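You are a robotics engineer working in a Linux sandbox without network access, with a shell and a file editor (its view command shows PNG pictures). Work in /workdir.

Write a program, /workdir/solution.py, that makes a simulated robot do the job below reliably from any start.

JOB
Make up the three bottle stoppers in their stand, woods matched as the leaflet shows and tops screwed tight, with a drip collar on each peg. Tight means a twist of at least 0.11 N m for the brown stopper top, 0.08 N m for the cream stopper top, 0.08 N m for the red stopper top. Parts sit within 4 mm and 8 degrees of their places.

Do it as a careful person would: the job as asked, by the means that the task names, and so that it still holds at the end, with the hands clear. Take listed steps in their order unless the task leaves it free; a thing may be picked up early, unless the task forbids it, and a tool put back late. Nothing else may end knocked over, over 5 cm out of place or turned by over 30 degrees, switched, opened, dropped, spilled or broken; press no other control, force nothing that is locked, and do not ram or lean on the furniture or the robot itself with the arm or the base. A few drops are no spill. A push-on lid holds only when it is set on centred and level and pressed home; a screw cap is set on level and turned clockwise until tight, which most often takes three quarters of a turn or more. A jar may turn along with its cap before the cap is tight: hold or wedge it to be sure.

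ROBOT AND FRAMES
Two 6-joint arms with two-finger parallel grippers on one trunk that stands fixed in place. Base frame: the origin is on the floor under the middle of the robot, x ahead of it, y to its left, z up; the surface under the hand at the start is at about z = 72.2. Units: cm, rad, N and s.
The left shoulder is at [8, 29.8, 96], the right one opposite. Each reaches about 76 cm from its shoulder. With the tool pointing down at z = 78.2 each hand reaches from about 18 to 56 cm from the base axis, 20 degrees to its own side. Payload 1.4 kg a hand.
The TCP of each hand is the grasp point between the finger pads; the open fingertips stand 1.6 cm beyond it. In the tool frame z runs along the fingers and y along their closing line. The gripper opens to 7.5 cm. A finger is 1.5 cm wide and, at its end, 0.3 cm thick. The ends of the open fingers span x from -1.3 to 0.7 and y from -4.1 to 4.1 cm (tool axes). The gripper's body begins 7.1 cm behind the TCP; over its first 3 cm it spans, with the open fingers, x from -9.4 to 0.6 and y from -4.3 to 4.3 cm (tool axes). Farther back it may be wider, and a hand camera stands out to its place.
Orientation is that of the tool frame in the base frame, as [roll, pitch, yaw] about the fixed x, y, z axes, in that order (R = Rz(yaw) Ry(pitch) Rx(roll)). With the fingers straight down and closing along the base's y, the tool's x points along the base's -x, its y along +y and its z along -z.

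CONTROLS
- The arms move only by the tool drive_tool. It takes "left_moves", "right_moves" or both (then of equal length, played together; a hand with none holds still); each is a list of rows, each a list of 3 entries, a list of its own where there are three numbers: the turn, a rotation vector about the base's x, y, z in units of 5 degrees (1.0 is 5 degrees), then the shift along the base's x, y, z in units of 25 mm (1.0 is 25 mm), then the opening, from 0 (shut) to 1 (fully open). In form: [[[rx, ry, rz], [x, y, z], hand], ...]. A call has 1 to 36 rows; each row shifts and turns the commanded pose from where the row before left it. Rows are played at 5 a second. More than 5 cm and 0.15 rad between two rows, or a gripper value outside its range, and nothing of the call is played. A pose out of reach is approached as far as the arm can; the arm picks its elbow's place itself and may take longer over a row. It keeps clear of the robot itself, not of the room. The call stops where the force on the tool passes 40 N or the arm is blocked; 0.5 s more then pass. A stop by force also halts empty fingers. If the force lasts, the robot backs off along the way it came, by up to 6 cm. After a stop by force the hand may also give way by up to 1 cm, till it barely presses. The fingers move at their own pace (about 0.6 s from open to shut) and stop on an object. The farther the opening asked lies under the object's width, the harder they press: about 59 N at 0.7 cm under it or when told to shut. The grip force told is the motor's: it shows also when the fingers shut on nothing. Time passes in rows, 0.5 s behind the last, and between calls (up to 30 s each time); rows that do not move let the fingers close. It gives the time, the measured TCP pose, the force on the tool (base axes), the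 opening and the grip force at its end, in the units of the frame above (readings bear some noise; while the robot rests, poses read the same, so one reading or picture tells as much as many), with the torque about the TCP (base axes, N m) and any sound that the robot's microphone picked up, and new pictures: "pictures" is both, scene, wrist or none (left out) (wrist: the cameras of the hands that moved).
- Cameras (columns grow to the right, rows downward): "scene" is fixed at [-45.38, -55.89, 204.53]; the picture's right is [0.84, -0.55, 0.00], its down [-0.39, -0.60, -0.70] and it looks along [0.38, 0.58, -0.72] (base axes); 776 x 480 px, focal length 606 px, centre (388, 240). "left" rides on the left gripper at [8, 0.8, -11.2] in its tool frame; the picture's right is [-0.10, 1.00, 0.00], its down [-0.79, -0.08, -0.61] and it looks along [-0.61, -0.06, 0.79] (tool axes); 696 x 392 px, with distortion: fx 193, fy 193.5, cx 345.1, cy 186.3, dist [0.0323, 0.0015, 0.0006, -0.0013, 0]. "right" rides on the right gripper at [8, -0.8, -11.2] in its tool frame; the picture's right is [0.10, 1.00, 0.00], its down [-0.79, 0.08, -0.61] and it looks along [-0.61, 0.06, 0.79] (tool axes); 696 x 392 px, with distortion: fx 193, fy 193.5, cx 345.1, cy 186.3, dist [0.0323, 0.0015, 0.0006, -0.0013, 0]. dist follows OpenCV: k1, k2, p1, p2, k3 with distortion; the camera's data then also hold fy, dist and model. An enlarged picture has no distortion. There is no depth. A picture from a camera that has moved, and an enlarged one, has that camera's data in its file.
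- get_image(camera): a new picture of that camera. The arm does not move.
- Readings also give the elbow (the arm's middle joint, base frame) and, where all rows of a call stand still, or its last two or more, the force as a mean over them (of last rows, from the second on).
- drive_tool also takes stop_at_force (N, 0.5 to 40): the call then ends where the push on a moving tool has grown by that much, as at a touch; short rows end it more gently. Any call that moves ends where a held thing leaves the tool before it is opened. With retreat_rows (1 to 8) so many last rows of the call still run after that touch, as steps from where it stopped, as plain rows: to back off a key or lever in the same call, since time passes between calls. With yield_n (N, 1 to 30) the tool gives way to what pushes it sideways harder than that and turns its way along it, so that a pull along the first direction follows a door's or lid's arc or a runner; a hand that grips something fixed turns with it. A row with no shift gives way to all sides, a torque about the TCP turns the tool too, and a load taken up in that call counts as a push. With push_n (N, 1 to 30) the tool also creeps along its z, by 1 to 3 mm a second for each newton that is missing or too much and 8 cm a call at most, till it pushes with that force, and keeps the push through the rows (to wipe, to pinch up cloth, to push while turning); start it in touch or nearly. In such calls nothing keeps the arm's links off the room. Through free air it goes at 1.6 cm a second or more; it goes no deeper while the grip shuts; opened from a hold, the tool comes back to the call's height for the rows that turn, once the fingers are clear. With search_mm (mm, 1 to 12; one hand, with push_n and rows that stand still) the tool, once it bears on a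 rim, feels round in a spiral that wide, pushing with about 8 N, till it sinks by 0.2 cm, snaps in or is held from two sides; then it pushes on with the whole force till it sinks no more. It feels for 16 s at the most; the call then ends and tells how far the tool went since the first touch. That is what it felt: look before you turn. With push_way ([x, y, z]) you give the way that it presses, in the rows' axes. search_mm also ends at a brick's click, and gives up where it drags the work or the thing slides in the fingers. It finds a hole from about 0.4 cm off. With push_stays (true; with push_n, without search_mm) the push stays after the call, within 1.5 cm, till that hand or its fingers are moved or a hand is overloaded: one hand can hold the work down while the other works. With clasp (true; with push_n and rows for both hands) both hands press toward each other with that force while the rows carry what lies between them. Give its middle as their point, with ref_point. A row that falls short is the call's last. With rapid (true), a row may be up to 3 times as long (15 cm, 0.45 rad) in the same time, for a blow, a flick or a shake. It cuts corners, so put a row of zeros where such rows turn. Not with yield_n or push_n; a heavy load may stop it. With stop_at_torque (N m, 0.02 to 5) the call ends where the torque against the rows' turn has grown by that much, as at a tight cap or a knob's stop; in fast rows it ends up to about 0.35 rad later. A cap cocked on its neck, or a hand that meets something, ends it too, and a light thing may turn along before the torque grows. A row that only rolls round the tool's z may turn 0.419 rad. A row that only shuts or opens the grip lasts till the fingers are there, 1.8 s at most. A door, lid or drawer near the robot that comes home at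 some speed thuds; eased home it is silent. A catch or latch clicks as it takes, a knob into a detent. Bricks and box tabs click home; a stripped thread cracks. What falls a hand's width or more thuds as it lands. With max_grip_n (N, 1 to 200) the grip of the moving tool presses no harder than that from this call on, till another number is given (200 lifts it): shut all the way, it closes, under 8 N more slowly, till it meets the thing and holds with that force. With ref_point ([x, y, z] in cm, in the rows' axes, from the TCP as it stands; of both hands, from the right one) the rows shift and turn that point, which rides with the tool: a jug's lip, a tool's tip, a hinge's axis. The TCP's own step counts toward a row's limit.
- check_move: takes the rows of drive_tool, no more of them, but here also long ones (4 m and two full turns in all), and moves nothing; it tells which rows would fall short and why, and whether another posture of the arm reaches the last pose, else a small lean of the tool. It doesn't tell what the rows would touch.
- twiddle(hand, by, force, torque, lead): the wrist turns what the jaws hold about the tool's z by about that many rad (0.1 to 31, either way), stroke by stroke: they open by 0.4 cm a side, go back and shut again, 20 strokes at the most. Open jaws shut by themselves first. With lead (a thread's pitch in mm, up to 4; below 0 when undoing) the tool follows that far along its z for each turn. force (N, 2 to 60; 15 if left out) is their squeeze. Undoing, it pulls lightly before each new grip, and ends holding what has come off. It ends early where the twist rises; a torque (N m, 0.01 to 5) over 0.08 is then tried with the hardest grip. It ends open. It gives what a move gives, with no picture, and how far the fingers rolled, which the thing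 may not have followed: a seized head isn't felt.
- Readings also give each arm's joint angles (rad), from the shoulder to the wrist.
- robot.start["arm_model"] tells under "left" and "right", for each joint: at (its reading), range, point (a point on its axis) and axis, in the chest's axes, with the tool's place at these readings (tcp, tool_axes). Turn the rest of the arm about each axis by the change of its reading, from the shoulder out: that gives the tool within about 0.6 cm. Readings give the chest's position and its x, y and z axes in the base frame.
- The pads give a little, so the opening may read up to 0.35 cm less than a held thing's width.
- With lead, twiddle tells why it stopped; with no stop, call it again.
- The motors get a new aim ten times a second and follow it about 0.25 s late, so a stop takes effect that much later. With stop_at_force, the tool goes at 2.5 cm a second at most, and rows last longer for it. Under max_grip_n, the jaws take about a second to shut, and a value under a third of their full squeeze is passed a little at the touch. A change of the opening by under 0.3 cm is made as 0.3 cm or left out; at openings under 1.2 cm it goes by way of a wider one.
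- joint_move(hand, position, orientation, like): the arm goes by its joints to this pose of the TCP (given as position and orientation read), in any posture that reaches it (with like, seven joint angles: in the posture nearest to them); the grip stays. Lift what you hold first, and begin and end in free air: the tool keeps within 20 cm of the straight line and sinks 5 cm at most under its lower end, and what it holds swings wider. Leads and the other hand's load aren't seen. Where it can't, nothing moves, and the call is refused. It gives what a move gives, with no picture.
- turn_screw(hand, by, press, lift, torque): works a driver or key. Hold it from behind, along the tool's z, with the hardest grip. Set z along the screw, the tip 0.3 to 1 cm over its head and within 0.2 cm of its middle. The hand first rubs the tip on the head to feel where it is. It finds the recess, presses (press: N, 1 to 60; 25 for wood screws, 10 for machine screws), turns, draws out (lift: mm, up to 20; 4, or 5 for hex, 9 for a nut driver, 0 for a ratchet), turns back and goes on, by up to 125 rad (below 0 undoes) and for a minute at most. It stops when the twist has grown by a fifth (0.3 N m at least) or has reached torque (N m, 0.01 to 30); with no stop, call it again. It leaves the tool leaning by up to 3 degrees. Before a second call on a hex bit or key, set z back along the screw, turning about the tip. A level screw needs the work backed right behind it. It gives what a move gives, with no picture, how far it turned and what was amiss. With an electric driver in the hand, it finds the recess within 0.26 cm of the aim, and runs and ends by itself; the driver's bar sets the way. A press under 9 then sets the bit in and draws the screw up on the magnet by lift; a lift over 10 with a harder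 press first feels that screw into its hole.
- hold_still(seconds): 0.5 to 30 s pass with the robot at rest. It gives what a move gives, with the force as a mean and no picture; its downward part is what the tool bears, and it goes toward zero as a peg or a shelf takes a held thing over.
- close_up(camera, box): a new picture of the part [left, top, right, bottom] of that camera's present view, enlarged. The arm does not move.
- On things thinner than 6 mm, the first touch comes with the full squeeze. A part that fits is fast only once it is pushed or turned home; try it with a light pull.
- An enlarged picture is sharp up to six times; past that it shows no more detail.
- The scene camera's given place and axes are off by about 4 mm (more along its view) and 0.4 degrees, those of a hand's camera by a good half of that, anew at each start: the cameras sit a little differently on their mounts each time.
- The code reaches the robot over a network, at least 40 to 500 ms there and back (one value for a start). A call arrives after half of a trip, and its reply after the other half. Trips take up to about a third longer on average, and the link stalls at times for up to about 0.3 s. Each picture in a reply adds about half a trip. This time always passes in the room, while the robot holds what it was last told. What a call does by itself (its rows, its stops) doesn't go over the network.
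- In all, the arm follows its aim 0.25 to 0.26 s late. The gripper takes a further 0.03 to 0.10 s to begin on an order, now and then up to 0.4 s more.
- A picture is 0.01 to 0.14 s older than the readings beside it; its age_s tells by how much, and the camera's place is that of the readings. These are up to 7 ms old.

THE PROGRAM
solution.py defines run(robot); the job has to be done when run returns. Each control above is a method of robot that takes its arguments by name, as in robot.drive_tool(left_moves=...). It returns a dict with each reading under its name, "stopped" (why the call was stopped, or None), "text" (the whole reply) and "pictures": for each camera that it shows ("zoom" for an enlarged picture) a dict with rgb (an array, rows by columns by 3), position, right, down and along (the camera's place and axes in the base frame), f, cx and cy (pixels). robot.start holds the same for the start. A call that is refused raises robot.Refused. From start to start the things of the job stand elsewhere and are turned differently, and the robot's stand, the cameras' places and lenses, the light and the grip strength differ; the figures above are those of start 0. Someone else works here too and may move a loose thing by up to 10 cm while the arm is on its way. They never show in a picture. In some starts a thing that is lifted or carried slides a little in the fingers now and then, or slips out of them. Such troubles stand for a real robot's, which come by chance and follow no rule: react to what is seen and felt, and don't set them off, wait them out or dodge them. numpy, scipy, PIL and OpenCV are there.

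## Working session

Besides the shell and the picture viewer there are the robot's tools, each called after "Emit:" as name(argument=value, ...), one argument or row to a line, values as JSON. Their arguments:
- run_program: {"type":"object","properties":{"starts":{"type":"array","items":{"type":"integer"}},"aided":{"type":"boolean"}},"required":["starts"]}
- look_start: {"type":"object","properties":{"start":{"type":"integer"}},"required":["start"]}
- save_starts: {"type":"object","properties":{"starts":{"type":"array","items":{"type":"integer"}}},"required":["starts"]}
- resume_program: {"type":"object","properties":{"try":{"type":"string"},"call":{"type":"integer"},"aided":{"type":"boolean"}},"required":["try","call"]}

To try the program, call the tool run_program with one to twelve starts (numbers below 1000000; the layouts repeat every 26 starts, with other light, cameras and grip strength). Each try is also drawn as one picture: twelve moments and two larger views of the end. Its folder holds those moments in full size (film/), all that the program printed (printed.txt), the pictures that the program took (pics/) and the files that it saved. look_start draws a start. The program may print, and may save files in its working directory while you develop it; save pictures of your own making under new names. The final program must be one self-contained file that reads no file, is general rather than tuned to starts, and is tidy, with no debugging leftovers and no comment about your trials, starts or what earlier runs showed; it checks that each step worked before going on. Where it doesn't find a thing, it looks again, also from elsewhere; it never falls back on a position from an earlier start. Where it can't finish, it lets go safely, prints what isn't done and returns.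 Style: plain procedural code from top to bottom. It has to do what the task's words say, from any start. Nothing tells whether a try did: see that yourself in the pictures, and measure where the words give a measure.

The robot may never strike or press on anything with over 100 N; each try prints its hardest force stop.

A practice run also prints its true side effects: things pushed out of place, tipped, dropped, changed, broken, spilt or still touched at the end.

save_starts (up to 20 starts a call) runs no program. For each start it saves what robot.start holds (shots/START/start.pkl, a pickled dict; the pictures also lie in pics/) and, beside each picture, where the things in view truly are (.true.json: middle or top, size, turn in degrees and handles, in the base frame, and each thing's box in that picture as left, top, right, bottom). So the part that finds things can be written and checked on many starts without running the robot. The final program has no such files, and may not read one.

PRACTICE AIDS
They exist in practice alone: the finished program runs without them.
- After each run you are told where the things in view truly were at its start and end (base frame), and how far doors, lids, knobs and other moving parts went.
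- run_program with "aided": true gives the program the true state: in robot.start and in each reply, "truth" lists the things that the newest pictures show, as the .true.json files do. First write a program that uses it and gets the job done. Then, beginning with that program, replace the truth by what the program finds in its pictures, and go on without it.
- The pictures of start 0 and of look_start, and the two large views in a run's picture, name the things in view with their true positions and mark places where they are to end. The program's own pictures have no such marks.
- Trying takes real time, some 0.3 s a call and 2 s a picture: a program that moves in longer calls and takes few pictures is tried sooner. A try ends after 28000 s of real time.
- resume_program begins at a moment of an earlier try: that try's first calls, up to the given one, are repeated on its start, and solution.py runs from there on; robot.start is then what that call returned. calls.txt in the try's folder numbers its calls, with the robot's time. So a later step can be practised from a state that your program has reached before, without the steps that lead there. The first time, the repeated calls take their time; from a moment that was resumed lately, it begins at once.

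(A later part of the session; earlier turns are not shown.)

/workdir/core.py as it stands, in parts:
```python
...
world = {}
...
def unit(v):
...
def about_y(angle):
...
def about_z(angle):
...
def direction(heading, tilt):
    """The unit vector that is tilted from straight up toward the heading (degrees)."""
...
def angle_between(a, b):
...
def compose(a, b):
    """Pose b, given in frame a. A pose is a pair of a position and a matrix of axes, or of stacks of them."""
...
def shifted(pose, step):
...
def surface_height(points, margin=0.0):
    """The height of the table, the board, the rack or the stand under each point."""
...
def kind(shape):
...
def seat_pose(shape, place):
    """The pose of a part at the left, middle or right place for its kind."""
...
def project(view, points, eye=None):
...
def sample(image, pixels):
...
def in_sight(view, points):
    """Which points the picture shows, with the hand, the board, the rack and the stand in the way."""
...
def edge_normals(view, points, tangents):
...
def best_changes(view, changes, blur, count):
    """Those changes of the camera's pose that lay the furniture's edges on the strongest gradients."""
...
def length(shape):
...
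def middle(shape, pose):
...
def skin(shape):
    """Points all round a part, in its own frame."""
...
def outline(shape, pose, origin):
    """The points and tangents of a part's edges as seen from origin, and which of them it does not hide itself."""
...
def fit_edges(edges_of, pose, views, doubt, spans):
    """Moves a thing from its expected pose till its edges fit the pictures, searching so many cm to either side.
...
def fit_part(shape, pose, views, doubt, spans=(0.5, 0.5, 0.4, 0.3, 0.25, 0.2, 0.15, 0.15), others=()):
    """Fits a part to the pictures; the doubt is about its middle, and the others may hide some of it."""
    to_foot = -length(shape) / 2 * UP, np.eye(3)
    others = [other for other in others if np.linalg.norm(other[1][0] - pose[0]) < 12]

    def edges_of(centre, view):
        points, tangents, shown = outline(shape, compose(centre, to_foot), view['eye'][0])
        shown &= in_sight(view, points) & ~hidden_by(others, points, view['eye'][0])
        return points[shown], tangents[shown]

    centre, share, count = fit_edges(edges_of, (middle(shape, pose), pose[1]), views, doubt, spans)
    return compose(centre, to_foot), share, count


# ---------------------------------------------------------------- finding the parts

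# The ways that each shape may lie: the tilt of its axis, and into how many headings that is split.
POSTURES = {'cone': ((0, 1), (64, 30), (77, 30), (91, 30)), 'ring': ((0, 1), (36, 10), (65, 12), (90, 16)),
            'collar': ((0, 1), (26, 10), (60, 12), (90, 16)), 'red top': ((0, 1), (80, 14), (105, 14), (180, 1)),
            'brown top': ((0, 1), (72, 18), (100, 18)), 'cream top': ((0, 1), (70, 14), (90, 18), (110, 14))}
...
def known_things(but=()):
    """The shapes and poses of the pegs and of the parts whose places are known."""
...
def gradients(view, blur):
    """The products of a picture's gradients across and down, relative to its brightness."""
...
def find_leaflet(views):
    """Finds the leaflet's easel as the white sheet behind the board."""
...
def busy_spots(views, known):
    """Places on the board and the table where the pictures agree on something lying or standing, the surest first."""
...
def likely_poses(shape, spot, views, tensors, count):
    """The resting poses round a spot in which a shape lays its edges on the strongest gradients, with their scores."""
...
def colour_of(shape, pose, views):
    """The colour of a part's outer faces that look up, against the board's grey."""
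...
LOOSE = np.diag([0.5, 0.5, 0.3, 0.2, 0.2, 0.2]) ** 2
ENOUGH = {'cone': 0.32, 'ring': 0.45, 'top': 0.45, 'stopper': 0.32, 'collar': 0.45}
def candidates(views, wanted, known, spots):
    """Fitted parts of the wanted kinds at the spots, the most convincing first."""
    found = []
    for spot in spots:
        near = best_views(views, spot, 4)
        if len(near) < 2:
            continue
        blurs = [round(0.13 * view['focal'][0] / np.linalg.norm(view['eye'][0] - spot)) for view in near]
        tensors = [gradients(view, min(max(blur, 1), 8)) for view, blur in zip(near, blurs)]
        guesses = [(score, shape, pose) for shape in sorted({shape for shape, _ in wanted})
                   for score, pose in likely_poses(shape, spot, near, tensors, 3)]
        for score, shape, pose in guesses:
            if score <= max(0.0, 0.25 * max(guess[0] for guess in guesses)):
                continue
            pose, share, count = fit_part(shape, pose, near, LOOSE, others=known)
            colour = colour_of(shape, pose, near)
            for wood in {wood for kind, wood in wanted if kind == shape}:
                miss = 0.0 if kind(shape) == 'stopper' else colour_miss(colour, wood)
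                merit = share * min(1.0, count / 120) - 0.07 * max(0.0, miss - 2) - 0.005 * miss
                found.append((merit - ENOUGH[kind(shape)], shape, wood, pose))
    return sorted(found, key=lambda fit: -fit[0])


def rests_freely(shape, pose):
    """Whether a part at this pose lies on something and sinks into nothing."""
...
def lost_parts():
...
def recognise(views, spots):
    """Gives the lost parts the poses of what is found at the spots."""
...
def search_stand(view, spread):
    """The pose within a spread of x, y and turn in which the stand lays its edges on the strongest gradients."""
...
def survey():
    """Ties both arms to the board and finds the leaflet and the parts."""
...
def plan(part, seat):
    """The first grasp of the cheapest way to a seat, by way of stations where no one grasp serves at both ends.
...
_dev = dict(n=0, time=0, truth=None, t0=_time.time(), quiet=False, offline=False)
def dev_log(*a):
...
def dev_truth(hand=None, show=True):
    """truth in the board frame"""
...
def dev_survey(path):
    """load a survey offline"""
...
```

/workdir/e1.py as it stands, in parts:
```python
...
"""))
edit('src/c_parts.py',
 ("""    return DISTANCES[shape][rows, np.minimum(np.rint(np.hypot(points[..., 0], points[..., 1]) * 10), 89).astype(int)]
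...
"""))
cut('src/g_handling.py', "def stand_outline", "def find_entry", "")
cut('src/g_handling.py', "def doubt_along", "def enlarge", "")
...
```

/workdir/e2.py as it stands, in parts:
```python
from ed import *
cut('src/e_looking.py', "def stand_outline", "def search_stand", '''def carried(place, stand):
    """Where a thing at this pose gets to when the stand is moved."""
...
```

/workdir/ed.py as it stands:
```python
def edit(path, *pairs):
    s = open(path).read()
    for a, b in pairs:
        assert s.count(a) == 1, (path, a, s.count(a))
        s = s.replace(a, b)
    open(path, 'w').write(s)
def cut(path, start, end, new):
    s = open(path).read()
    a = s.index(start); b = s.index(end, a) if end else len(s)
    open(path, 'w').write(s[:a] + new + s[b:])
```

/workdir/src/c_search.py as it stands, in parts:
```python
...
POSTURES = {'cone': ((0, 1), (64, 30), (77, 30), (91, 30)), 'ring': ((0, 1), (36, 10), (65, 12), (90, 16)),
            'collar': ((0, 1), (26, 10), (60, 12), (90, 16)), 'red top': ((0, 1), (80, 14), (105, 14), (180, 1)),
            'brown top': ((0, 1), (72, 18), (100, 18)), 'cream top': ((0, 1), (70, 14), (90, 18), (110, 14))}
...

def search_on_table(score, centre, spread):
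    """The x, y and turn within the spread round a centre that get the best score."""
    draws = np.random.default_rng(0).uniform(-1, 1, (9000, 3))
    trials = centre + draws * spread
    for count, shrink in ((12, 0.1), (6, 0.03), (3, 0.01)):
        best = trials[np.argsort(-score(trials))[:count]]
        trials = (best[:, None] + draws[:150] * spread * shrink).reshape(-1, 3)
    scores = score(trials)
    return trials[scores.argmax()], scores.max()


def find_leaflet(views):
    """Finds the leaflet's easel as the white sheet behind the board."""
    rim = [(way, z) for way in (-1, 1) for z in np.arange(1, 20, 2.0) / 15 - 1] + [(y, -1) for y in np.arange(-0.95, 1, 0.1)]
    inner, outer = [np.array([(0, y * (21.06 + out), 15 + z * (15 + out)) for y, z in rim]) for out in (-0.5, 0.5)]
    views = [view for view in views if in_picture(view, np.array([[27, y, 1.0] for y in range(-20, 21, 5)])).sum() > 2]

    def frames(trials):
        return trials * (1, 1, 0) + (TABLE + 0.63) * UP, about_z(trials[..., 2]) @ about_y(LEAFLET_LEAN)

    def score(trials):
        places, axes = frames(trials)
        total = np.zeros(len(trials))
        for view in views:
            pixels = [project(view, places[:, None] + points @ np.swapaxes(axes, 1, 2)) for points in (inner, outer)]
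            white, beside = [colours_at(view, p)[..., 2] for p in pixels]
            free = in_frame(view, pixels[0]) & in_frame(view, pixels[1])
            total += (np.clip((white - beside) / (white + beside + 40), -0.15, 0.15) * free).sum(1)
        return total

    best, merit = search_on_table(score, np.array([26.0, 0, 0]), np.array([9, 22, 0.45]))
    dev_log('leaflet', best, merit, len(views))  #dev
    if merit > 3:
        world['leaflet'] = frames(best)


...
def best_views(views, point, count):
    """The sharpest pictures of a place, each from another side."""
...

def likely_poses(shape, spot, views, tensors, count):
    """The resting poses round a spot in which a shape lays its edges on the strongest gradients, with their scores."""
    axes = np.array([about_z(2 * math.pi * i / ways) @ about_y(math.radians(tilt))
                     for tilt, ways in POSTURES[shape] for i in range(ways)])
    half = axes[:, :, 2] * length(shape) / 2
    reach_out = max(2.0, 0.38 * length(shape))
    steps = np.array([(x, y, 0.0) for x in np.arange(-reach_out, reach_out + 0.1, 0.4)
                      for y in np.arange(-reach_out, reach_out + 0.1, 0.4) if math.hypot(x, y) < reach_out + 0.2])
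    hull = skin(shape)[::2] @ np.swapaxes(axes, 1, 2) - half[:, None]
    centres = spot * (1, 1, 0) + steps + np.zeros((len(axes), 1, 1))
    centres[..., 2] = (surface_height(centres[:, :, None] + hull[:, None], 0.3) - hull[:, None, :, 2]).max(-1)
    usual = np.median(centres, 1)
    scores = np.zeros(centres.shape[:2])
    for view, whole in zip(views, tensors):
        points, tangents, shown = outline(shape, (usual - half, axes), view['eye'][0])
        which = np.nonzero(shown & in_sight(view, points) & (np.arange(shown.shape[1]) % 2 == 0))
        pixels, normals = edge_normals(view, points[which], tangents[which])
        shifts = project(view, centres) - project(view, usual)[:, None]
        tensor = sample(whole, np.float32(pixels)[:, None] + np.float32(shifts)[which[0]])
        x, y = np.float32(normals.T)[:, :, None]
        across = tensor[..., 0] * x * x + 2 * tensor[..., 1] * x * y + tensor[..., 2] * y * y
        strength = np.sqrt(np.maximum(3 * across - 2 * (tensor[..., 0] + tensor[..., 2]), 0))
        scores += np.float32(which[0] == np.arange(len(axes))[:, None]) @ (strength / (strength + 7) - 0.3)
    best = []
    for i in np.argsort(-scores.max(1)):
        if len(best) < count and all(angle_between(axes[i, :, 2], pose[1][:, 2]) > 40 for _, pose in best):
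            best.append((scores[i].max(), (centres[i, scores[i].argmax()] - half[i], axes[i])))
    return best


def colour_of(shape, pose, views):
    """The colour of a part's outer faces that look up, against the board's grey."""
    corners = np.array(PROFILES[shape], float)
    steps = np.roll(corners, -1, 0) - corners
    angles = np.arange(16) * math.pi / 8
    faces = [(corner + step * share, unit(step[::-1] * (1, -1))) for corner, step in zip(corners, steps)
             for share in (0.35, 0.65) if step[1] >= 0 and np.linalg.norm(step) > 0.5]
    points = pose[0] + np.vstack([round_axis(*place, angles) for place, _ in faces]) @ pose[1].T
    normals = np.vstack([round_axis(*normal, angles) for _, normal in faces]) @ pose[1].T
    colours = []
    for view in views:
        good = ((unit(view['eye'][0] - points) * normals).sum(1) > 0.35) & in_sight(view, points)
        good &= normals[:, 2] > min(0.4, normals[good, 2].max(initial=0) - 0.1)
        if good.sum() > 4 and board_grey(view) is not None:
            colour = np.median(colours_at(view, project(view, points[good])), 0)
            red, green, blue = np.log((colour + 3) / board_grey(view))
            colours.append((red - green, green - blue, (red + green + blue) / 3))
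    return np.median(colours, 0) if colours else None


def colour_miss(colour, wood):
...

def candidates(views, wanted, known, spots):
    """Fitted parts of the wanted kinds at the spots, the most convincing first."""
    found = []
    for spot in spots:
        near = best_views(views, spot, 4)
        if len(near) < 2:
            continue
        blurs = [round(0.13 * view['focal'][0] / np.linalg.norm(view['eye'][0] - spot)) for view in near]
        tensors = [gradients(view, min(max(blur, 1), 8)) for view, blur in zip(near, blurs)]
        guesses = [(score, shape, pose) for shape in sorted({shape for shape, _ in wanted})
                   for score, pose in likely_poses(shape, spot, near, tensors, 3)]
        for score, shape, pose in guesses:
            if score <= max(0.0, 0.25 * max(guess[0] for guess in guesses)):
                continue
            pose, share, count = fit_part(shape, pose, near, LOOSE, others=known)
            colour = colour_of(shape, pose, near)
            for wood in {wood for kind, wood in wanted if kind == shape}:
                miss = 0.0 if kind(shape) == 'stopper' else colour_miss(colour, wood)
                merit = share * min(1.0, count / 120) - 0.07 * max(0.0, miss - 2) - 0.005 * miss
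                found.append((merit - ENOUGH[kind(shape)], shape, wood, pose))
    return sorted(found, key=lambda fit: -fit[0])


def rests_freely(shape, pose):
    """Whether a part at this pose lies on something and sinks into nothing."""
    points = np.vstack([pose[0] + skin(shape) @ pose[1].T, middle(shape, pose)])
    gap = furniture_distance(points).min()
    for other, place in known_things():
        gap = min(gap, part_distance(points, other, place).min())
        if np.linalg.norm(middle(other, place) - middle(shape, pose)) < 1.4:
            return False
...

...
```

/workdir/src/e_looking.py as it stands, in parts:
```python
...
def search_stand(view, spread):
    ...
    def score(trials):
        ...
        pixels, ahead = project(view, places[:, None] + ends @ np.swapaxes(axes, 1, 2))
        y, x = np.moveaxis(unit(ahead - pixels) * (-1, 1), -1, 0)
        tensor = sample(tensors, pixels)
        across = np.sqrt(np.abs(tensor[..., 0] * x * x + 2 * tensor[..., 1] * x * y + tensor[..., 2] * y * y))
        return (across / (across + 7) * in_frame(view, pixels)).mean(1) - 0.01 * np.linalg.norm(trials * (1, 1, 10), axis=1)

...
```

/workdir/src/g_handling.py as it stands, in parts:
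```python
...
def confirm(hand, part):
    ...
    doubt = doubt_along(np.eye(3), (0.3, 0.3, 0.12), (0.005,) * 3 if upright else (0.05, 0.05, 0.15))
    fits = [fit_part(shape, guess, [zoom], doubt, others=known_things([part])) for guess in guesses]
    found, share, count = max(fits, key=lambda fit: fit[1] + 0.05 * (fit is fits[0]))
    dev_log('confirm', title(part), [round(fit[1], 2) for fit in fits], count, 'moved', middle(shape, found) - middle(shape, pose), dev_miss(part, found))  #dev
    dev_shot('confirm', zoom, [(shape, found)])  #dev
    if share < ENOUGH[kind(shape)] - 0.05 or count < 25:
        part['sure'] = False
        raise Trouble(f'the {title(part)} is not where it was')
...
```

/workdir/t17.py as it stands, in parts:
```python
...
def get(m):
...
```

```bash
cd /workdir && cat > /tmp/e.py <<'EOF'
from ed import *
edit('src/c_parts.py', ("""    centre, share, count = fit_edges(edges_of, (middle(shape, pose), pose[1]), views, doubt, spans)
    return compose(centre, to_foot), share, count
""", """    centre, share, count = fit_edges(edges_of, (middle(shape, pose), pose[1]), views, doubt, spans)
    return compose(centre, to_foot), share, count


def fit_round_about(shape, pose, views, doubt, others=()):
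    \"\"\"Fits a part from its pose and from beside it, since a shine or a shadow may catch a single fit.\"\"\"
    strays = [np.zeros(3)] + [0.45 * direction(heading, 90) for heading in range(0, 360, 90)]
    return max((fit_part(shape, shifted(pose, stray), views, doubt, others=others) for stray in strays), key=lambda fit: fit[1])
"""))
edit('src/c_search.py', ("""            colour = colour_of(shape, pose, near)
""", """            if abs(share - ENOUGH[kind(shape)]) < 0.12:
                pose, share, count = fit_round_about(shape, pose, near, LOOSE, known)
            colour = colour_of(shape, pose, near)
"""))
EOF
python /tmp/e.py && python build.py && python t17.py runs/034_start3/m*.pkl; ls runs/00[78]*/survey.pkl; cat > t19.py <<'EOF'
from core import *
from core import _dev
import core, tracemalloc, glob, time, resource
print('base', resource.getrusage(0).ru_maxrss//1024)
peaks = {}
def wrap(name):
    f = getattr(core, name)
    def g(*a, **k):
        tracemalloc.reset_peak(); b = tracemalloc.get_traced_memory()[0]
        r = f(*a, **k); peaks[name] = max(peaks.get(name, 0), (tracemalloc.get_traced_memory()[1] - b) >> 20); return r
    setattr(core, name, g)
import sys
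if len(sys.argv) > 1:
    tracemalloc.start()
    for n in ('likely_poses', 'busy_spots', 'find_leaflet', 'plan', 'search_stand', 'viewpoints', 'best_changes'): wrap(n)
for f in sorted(glob.glob('runs/008*/survey.pkl'))[:1 if len(sys.argv) > 1 else 9]:
    views = dev_survey(f); _dev['quiet'] = True
    t = time.time(); core.find_leaflet(views)
    spots = core.busy_spots([v for v in views if not v.get('enlarged')], known_things())[:13]
    wanted = [(p['shape'], p['wood']) for p in lost_parts()]
    C = candidates(views, wanted, known_things(), spots); T = dev_truth()
    out = []
    for merit, shape, wood, pose in C:
        if merit < -0.1: break
        c = middle(shape, pose); ok = any(np.linalg.norm(t_['c'] - c) < 0.6 and t_['name'].split()[-1] == kind(shape) for t_ in T)
        near = min(np.linalg.norm(t_['c'] - c) for t_ in T)
        out.append(f"{'' if ok else '!'}{kind(shape)}:{merit:.2f}" + ('' if ok else f'({near:.1f},{rests_freely(shape, pose)})'))
    print(f, round(time.time() - t), ' '.join(out))
    if len(sys.argv) > 1:
        recognise(views, spots); p = world['parts'][0]; core.plan(p, seat_pose('cone', 'left'))
        core.search_stand(views[4], (11, 11, .4)); core.best_changes(views[0], np.zeros((3000, 6)), 3, 4)
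        tens = [gradients(v, 3) for v in views[:3]]; core.likely_poses('loose red stopper', spots[0], views[:3], tens, 3)
        print(peaks)
EOF
export OMP_NUM_THREADS=1; python t19.py & python t19.py mem; wait
```

```text
6 [array([-1.19, 34.28,  1.26])] ['steel cone']
0.18 cone steel [-1.45 33.76  1.45] [0.25 0.94 0.25] [ 0.06  0.01 -0.68] True
runs/007_start16/survey.pkl
runs/007_start25/survey.pkl
runs/008_start0/survey.pkl
runs/008_start1/survey.pkl
runs/008_start2/survey.pkl
runs/008_start3/survey.pkl
base 82
runs/008_start0/survey.pkl 36 collar:0.36 collar:0.36 collar:0.36 collar:0.36 top:0.32 ring:0.30 ring:0.30 collar:0.29 ring:0.25 cone:0.24 ring:0.23 cone:0.21 top:0.19 !top:0.18(0.8,False) !top:0.18(0.8,False) !top:0.15(0.7,False) top:0.14 !cone:0.13(1.0,False) ring:0.13 ring:0.12 top:0.12 ring:0.12 !cone:0.11(0.8,True) collar:0.11 top:0.11 top:0.09 !cone:0.08(1.0,False) top:0.06 !ring:0.06(0.4,True) top:0.06 !ring:0.06(0.5,True) collar:0.05 ring:0.05 !cone:0.05(0.8,True) !cone:0.05(1.1,False) !ring:0.04(0.4,True) !top:0.04(1.0,False) !top:0.02(0.3,False) !ring:0.02(1.0,False) !top:0.01(0.8,True) top:0.01 top:0.00 !cone:0.00(0.8,True) ring:0.00 ring:-0.00 !top:-0.01(0.1,False) !top:-0.01(0.1,False) !top:-0.01(0.9,False) !top:-0.02(0.9,True) !ring:-0.03(0.4,True) !ring:-0.03(1.1,True) top:-0.03 !top:-0.03(0.7,False) !ring:-0.04(0.5,True) !top:-0.04(0.8,True) !cone:-0.04(3.1,False) !ring:-0.05(1.4,False) !cone:-0.05(0.5,False) !ring:-0.06(0.4,True) !top:-0.06(0.6,True) ring:-0.06 !top:-0.07(1.4,False) ring:-0.07 !ring:-0.07(0.7,True) ring:-0.08 !top:-0.08(0.6,True) ring:-0.08
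runs/008_start1/survey.pkl 43 collar:0.35 top:0.32 top:0.30 ring:0.30 cone:0.30 ring:0.29 top:0.29 cone:0.28 cone:0.26 collar:0.25 ring:0.24 ring:0.16 top:0.12 !cone:0.12(0.6,True) !cone:0.09(0.7,True) !ring:0.08(0.5,False) ring:0.08 !cone:0.08(0.6,True) !ring:0.08(0.4,True) !ring:0.08(0.4,False) !top:0.06(1.4,False) !cone:0.05(0.7,True) ring:0.05 top:0.05 top:0.05 !top:0.05(0.8,False) !cone:0.04(1.2,True) !top:0.04(0.4,False) top:0.03 !top:0.03(1.3,True) !top:0.03(0.8,False) !ring:0.03(1.1,True) ring:0.03 top:0.02 !cone:0.01(1.5,True) !cone:0.01(1.1,False) ring:-0.00 !ring:-0.00(0.8,True) ring:-0.01 !ring:-0.01(0.5,False) !top:-0.01(1.2,False) !ring:-0.02(0.4,True) !ring:-0.03(0.2,False) !top:-0.04(0.7,True) top:-0.04 !ring:-0.04(0.9,True) !cone:-0.05(4.0,False) top:-0.06 !top:-0.06(0.4,False) !ring:-0.06(0.1,True) ring:-0.07 !collar:-0.07(3.7,True) !ring:-0.08(0.1,True) !top:-0.08(0.9,False) ring:-0.08 !ring:-0.09(0.1,True) !top:-0.09(0.1,False) !top:-0.09(1.5,False) !top:-0.09(1.4,False) top:-0.10
runs/008_start2/survey.pkl 48 top:0.33 top:0.32 cone:0.31 ring:0.31 cone:0.29 collar:0.28 ring:0.27 cone:0.25 cone:0.25 collar:0.25 ring:0.24 collar:0.23 !top:0.20(0.2,False) !top:0.18(0.5,False) ring:0.13 top:0.13 !top:0.11(0.6,False) ring:0.11 ring:0.11 !top:0.10(1.6,False) top:0.10 !top:0.09(0.6,False) !top:0.05(0.7,False) !ring:0.04(0.4,False) !ring:0.04(0.8,True) ring:0.04 !top:0.04(0.5,False) !ring:0.04(0.7,False) top:0.03 top:0.03 top:0.03 !cone:0.03(0.7,True) ring:0.02 !cone:0.02(0.6,False) !ring:0.00(0.7,False) !cone:-0.00(1.2,True) top:-0.00 ring:-0.01 !top:-0.01(0.9,False) !ring:-0.01(1.1,True) !top:-0.02(0.4,False) !top:-0.03(0.3,False) collar:-0.03 ring:-0.03 ring:-0.03 !top:-0.04(0.6,False) !top:-0.04(0.8,False) ring:-0.05 !top:-0.05(0.7,True) !top:-0.06(0.9,False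) ring:-0.06 !ring:-0.07(2.2,False) !top:-0.07(0.9,False) !top:-0.08(0.9,False) !cone:-0.09(2.5,False) !ring:-0.09(1.2,False) !ring:-0.10(0.9,False)
runs/008_start3/survey.pkl 51 collar:0.37 top:0.35 ring:0.31 top:0.30 cone:0.29 ring:0.28 cone:0.22 !cone:0.21(1.4,True) collar:0.21 top:0.18 ring:0.15 ring:0.15 !cone:0.14(0.6,False) !cone:0.14(2.1,True) cone:0.12 ring:0.12 !cone:0.12(0.8,False) ring:0.11 collar:0.10 ring:0.10 top:0.09 !top:0.09(0.7,False) ring:0.09 !top:0.08(0.5,False) !ring:0.07(2.3,True) !ring:0.07(2.3,True) !top:0.07(0.6,False) !ring:0.06(0.5,False) !cone:0.06(0.6,True) top:0.06 !ring:0.05(0.5,False) !ring:0.05(0.5,False) !ring:0.05(0.5,False) !top:0.04(0.7,False) !top:0.02(1.0,True) collar:0.01 !top:0.01(0.7,True) !top:0.00(0.3,False) top:-0.01 !top:-0.01(0.8,True) !cone:-0.02(1.7,False) collar:-0.02 !cone:-0.02(1.0,True) !ring:-0.02(1.0,True) !top:-0.02(1.1,True) !ring:-0.03(1.2,False) !top:-0.03(0.6,False) !top:-0.04(0.6,True) ring:-0.04 !top:-0.04(0.7,False) !ring:-0.05(0.5,False) !top:-0.06(0.5,False) !ring:-0.06(0.6,True) !cone:-0.06(1.4,True) !ring:-0.06(0.5,False) !ring:-0.06(0.5,False) !top:-0.07(0.8,False) !ring:-0.07(1.0,True) top:-0.08 !ring:-0.08(0.3,True) !ring:-0.08(0.4,True) !ring:-0.08(1.7,False) !top:-0.09(0.9,False) !top:-0.10(0.8,True)
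base 82
runs/008_start0/survey.pkl 89 collar:0.36 collar:0.36 collar:0.36 collar:0.36 top:0.32 ring:0.30 ring:0.30 collar:0.29 ring:0.25 cone:0.24 ring:0.23 cone:0.21 top:0.19 !top:0.18(0.8,False) !top:0.18(0.8,False) !top:0.15(0.7,False) top:0.14 !cone:0.13(1.0,False) ring:0.13 ring:0.12 top:0.12 ring:0.12 !cone:0.11(0.8,True) collar:0.11 top:0.11 top:0.09 !cone:0.08(1.0,False) top:0.06 !ring:0.06(0.4,True) top:0.06 !ring:0.06(0.5,True) collar:0.05 ring:0.05 !cone:0.05(0.8,True) !cone:0.05(1.1,False) !ring:0.04(0.4,True) !top:0.04(1.0,False) !top:0.02(0.3,False) !ring:0.02(1.0,False) !top:0.01(0.8,True) top:0.01 top:0.00 !cone:0.00(0.8,True) ring:0.00 ring:-0.00 !top:-0.01(0.1,False) !top:-0.01(0.1,False) !top:-0.01(0.9,False) !top:-0.02(0.9,True) !ring:-0.03(0.4,True) !ring:-0.03(1.1,True) top:-0.03 !top:-0.03(0.7,False) !ring:-0.04(0.5,True) !top:-0.04(0.8,True) !cone:-0.04(3.1,False) !ring:-0.05(1.4,False) !cone:-0.05(0.5,False) !ring:-0.06(0.4,True) !top:-0.06(0.6,True) ring:-0.06 !top:-0.07(1.4,False) ring:-0.07 !ring:-0.07(0.7,True) ring:-0.08 !top:-0.08(0.6,True) ring:-0.08
{'find_leaflet': 67, 'busy_spots': 30, 'likely_poses': 230, 'plan': 32, 'search_stand': 325, 'best_changes': 96}
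```

```bash
cd /workdir && cat > /tmp/e.py <<'EOF'
from ed import *
cut('src/c_search.py', "def likely_poses(", "def colour_of(", '''def resting_scores(shape, axes, spot, views, tensors):
    """For each of these turns, the foot of the resting shape round a spot whose edges meet the most gradient, and that score."""
    half = axes[:, :, 2] * length(shape) / 2
    reach_out = max(2.0, 0.38 * length(shape))
    steps = np.array([(x, y, 0.0) for x in np.arange(-reach_out, reach_out + 0.1, 0.4)
                      for y in np.arange(-reach_out, reach_out + 0.1, 0.4) if math.hypot(x, y) < reach_out + 0.2])
    hull = skin(shape)[::2] @ np.swapaxes(axes, 1, 2) - half[:, None]
    centres = spot * (1, 1, 0) + steps + np.zeros((len(axes), 1, 1))
    centres[..., 2] = (surface_height(centres[:, :, None] + hull[:, None], 0.3) - hull[:, None, :, 2]).max(-1)
    usual = np.median(centres, 1)
    scores = np.zeros(centres.shape[:2])
    for view, whole in zip(views, tensors):
        points, tangents, shown = outline(shape, (usual - half, axes), view['eye'][0])
        which = np.nonzero(shown & in_sight(view, points) & (np.arange(shown.shape[1]) % 2 == 0))
        pixels, normals = edge_normals(view, points[which], tangents[which])
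        shifts = project(view, centres) - project(view, usual)[:, None]
        tensor = sample(whole, np.float32(pixels)[:, None] + np.float32(shifts)[which[0]])
        across = gradient_across(tensor, np.float32(normals)[:, None])
        strength = np.sqrt(np.maximum(3 * across - 2 * (tensor[..., 0] + tensor[..., 2]), 0))
        scores += np.float32(which[0] == np.arange(len(axes))[:, None]) @ (strength / (strength + 7) - 0.3)
    return centres[np.arange(len(axes)), scores.argmax(1)] - half, scores.max(1)


def likely_poses(shape, spot, views, tensors):
    """The three likeliest of a shape's resting poses round a spot that are not alike, with their scores."""
    axes = np.array([about_z(2 * math.pi * i / ways) @ about_y(math.radians(tilt))
                     for tilt, ways in POSTURES[shape] for i in range(ways)])
    batches = [resting_scores(shape, some, spot, views, tensors) for some in np.array_split(axes, len(axes) // 15)]
    feet, scores = [np.concatenate(column) for column in zip(*batches)]
    best = []
    for i in np.argsort(-scores):
        if len(best) < 3 and all(angle_between(axes[i, :, 2], pose[1][:, 2]) > 40 for _, pose in best):
            best.append((scores[i], (feet[i], axes[i])))
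    return best


''')
cut('src/c_search.py', "def search_on_table(", "def find_leaflet(", '''def gradient_across(tensor, normals):
    """The square of the gradient along each normal."""
    x, y = normals[..., 0], normals[..., 1]
    return tensor[..., 0] * x * x + 2 * tensor[..., 1] * x * y + tensor[..., 2] * y * y


def search_on_table(score, centre, spread):
    """The x, y and turn within the spread round a centre that get the best score, and that score."""
    draws = np.random.default_rng(0).uniform(-1, 1, (9000, 3))
    trials = centre + draws * spread
    for count, shrink in ((12, 0.1), (6, 0.03), (3, 0.01)):
        scores = np.concatenate([score(some) for some in np.array_split(trials, 9)])
        trials = (trials[np.argsort(-scores)[:count], None] + draws[:150] * spread * shrink).reshape(-1, 3)
    scores = score(trials)
    return trials[scores.argmax()], scores.max()


''')
cut('src/c_search.py', "def candidates(", "def rests_freely(", '''def fits_at(spot, views, shapes, known):
    """The shapes that may lie at a spot, each with its fitted pose and the share and number of edges met."""
    blurs = [round(0.13 * view['focal'][0] / np.linalg.norm(view['eye'][0] - spot)) for view in views]
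    tensors = [gradients(view, min(max(blur, 1), 8)) for view, blur in zip(views, blurs)]
    guesses = [(score, shape, pose) for shape in shapes for score, pose in likely_poses(shape, spot, views, tensors)]
    least = max(0.0, 0.25 * max(score for score, _, _ in guesses))
    fits = [(shape, *fit_part(shape, pose, views, LOOSE, others=known)) for score, shape, pose in guesses if score > least]
    fits.sort(key=lambda fit: ENOUGH[kind(fit[0])] - fit[2])
    for i, (shape, pose, share, _) in enumerate(fits[:3]):
        if abs(share - ENOUGH[kind(shape)]) > 0.15:
            break
        fits[i] = shape, *fit_round_about(shape, pose, views, LOOSE, known)
    return fits


def candidates(views, wanted, known, spots):
    """Fitted parts of the wanted shapes and woods at the spots, the most convincing first."""
    found = []
    for spot in spots:
        near = best_views(views, spot, 4)
        if len(near) < 2:
            continue
        for shape, pose, share, count in fits_at(spot, near, sorted({shape for shape, _ in wanted}), known):
            colour = colour_of(shape, pose, near)
            for wood in sorted({wood for other, wood in wanted if other == shape}):
                miss = 0.0 if kind(shape) == 'stopper' else colour_miss(colour, wood)
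                merit = share * min(1.0, count / 120) - 0.07 * max(0.0, miss - 2) - 0.005 * miss
                found.append((merit - ENOUGH[kind(shape)], shape, wood, pose))
    return sorted(found, key=lambda fit: -fit[0])


''')
edit('src/e_looking.py', ("""        y, x = np.moveaxis(unit(ahead - pixels) * (-1, 1), -1, 0)
        tensor = sample(tensors, pixels)
        across = np.sqrt(np.abs(tensor[..., 0] * x * x + 2 * tensor[..., 1] * x * y + tensor[..., 2] * y * y))
""", """        normals = unit(ahead - pixels)[..., ::-1] * (1, -1)
        across = np.sqrt(np.abs(gradient_across(sample(tensors, pixels), normals)))
"""))
edit('src/g_handling.py', ("""    found, share, count = max(fits, key=lambda fit: fit[1] + 0.05 * (fit is fits[0]))
""", """    found, share, count = max(fits, key=lambda fit: fit[1] + 0.05 * (fit is fits[0]))
    if share < ENOUGH[kind(shape)] + 0.1:
        found, share, count = fit_round_about(shape, guesses[0], [zoom], doubt, known_things([part]))
        dev_log('  round about', share)  #dev
"""))
EOF
python /tmp/e.py && python build.py && python t17.py runs/034_start3/m*.pkl; sed -i "s/views\[:3\], tens, 3)/views[:3], tens)/; s/if merit < -0.1: break/if merit < 0.12: break/" t19.py; export OMP_NUM_THREADS=1; python t19.py & python t19.py mem | tail -1; wait
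```

```text
6 [array([-1.19, 34.28,  1.26])] ['steel cone']
0.18 cone steel [-1.45 33.76  1.45] [0.25 0.94 0.25] [ 0.06  0.01 -0.68] True
{'find_leaflet': 7, 'busy_spots': 30, 'likely_poses': 40, 'plan': 32, 'search_stand': 39, 'best_changes': 96}
base 82
runs/008_start0/survey.pkl 24 collar:0.36 collar:0.36 collar:0.36 top:0.32 ring:0.30 collar:0.29 ring:0.25 cone:0.24 ring:0.23 cone:0.21 top:0.19 !top:0.15(0.7,False) !top:0.14(0.7,False) ring:0.12
runs/008_start1/survey.pkl 27 collar:0.35 top:0.32 top:0.30 ring:0.30 cone:0.30 ring:0.29 top:0.29 cone:0.28 cone:0.26 collar:0.25 ring:0.24 !cone:0.17(0.7,True) ring:0.16
runs/008_start2/survey.pkl 32 top:0.33 cone:0.31 ring:0.31 cone:0.29 collar:0.28 ring:0.27 cone:0.25 cone:0.25 collar:0.25 ring:0.24 collar:0.23 top:0.19 ring:0.13
runs/008_start3/survey.pkl 24 collar:0.37 top:0.35 ring:0.31 top:0.30 cone:0.29 ring:0.28 cone:0.22 !cone:0.21(1.4,True) collar:0.21 !cone:0.19(2.0,False) top:0.18 ring:0.15 ring:0.15 !cone:0.12(0.8,False)
```

```bash
cd /workdir && cat > /tmp/e.py <<'EOF'
from ed import *
edit('src/c_search.py', ("        if abs(share - ENOUGH[kind(shape)]) > 0.15:\n", "        if not -0.15 < share - ENOUGH[kind(shape)] < 0.22:\n"))
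edit('src/g_handling.py', ("""    found, share, count = max(fits, key=lambda fit: fit[1] + 0.05 * (fit is fits[0]))
    if share < ENOUGH[kind(shape)] + 0.1:
        found, share, count = fit_round_about(shape, guesses[0], [zoom], doubt, known_things([part]))
        dev_log('  round about', share)  #dev
""", """    found, share, count = max(fits, key=lambda fit: fit[1] + 0.05 * (fit is fits[0]))
"""), ("fits = [fit_part(shape, guess, [zoom], doubt, others=known_things([part])) for guess in guesses]",
 "fits = [fit_round_about(shape, guess, [zoom], doubt, known_things([part])) for guess in guesses]"))
edit('src/c_parts.py', ("""    return max((fit_part(shape, shifted(pose, stray), views, doubt, others=others) for stray in strays), key=lambda fit: fit[1])
""", """    fits = [fit_part(shape, shifted(pose, stray), views, doubt, others=others) for stray in strays]
    return max(fits, key=lambda fit: fit[1] + 0.05 * (fit is fits[0]))
"""))
EOF
python /tmp/e.py && python build.py
```

```text
(no output)
```

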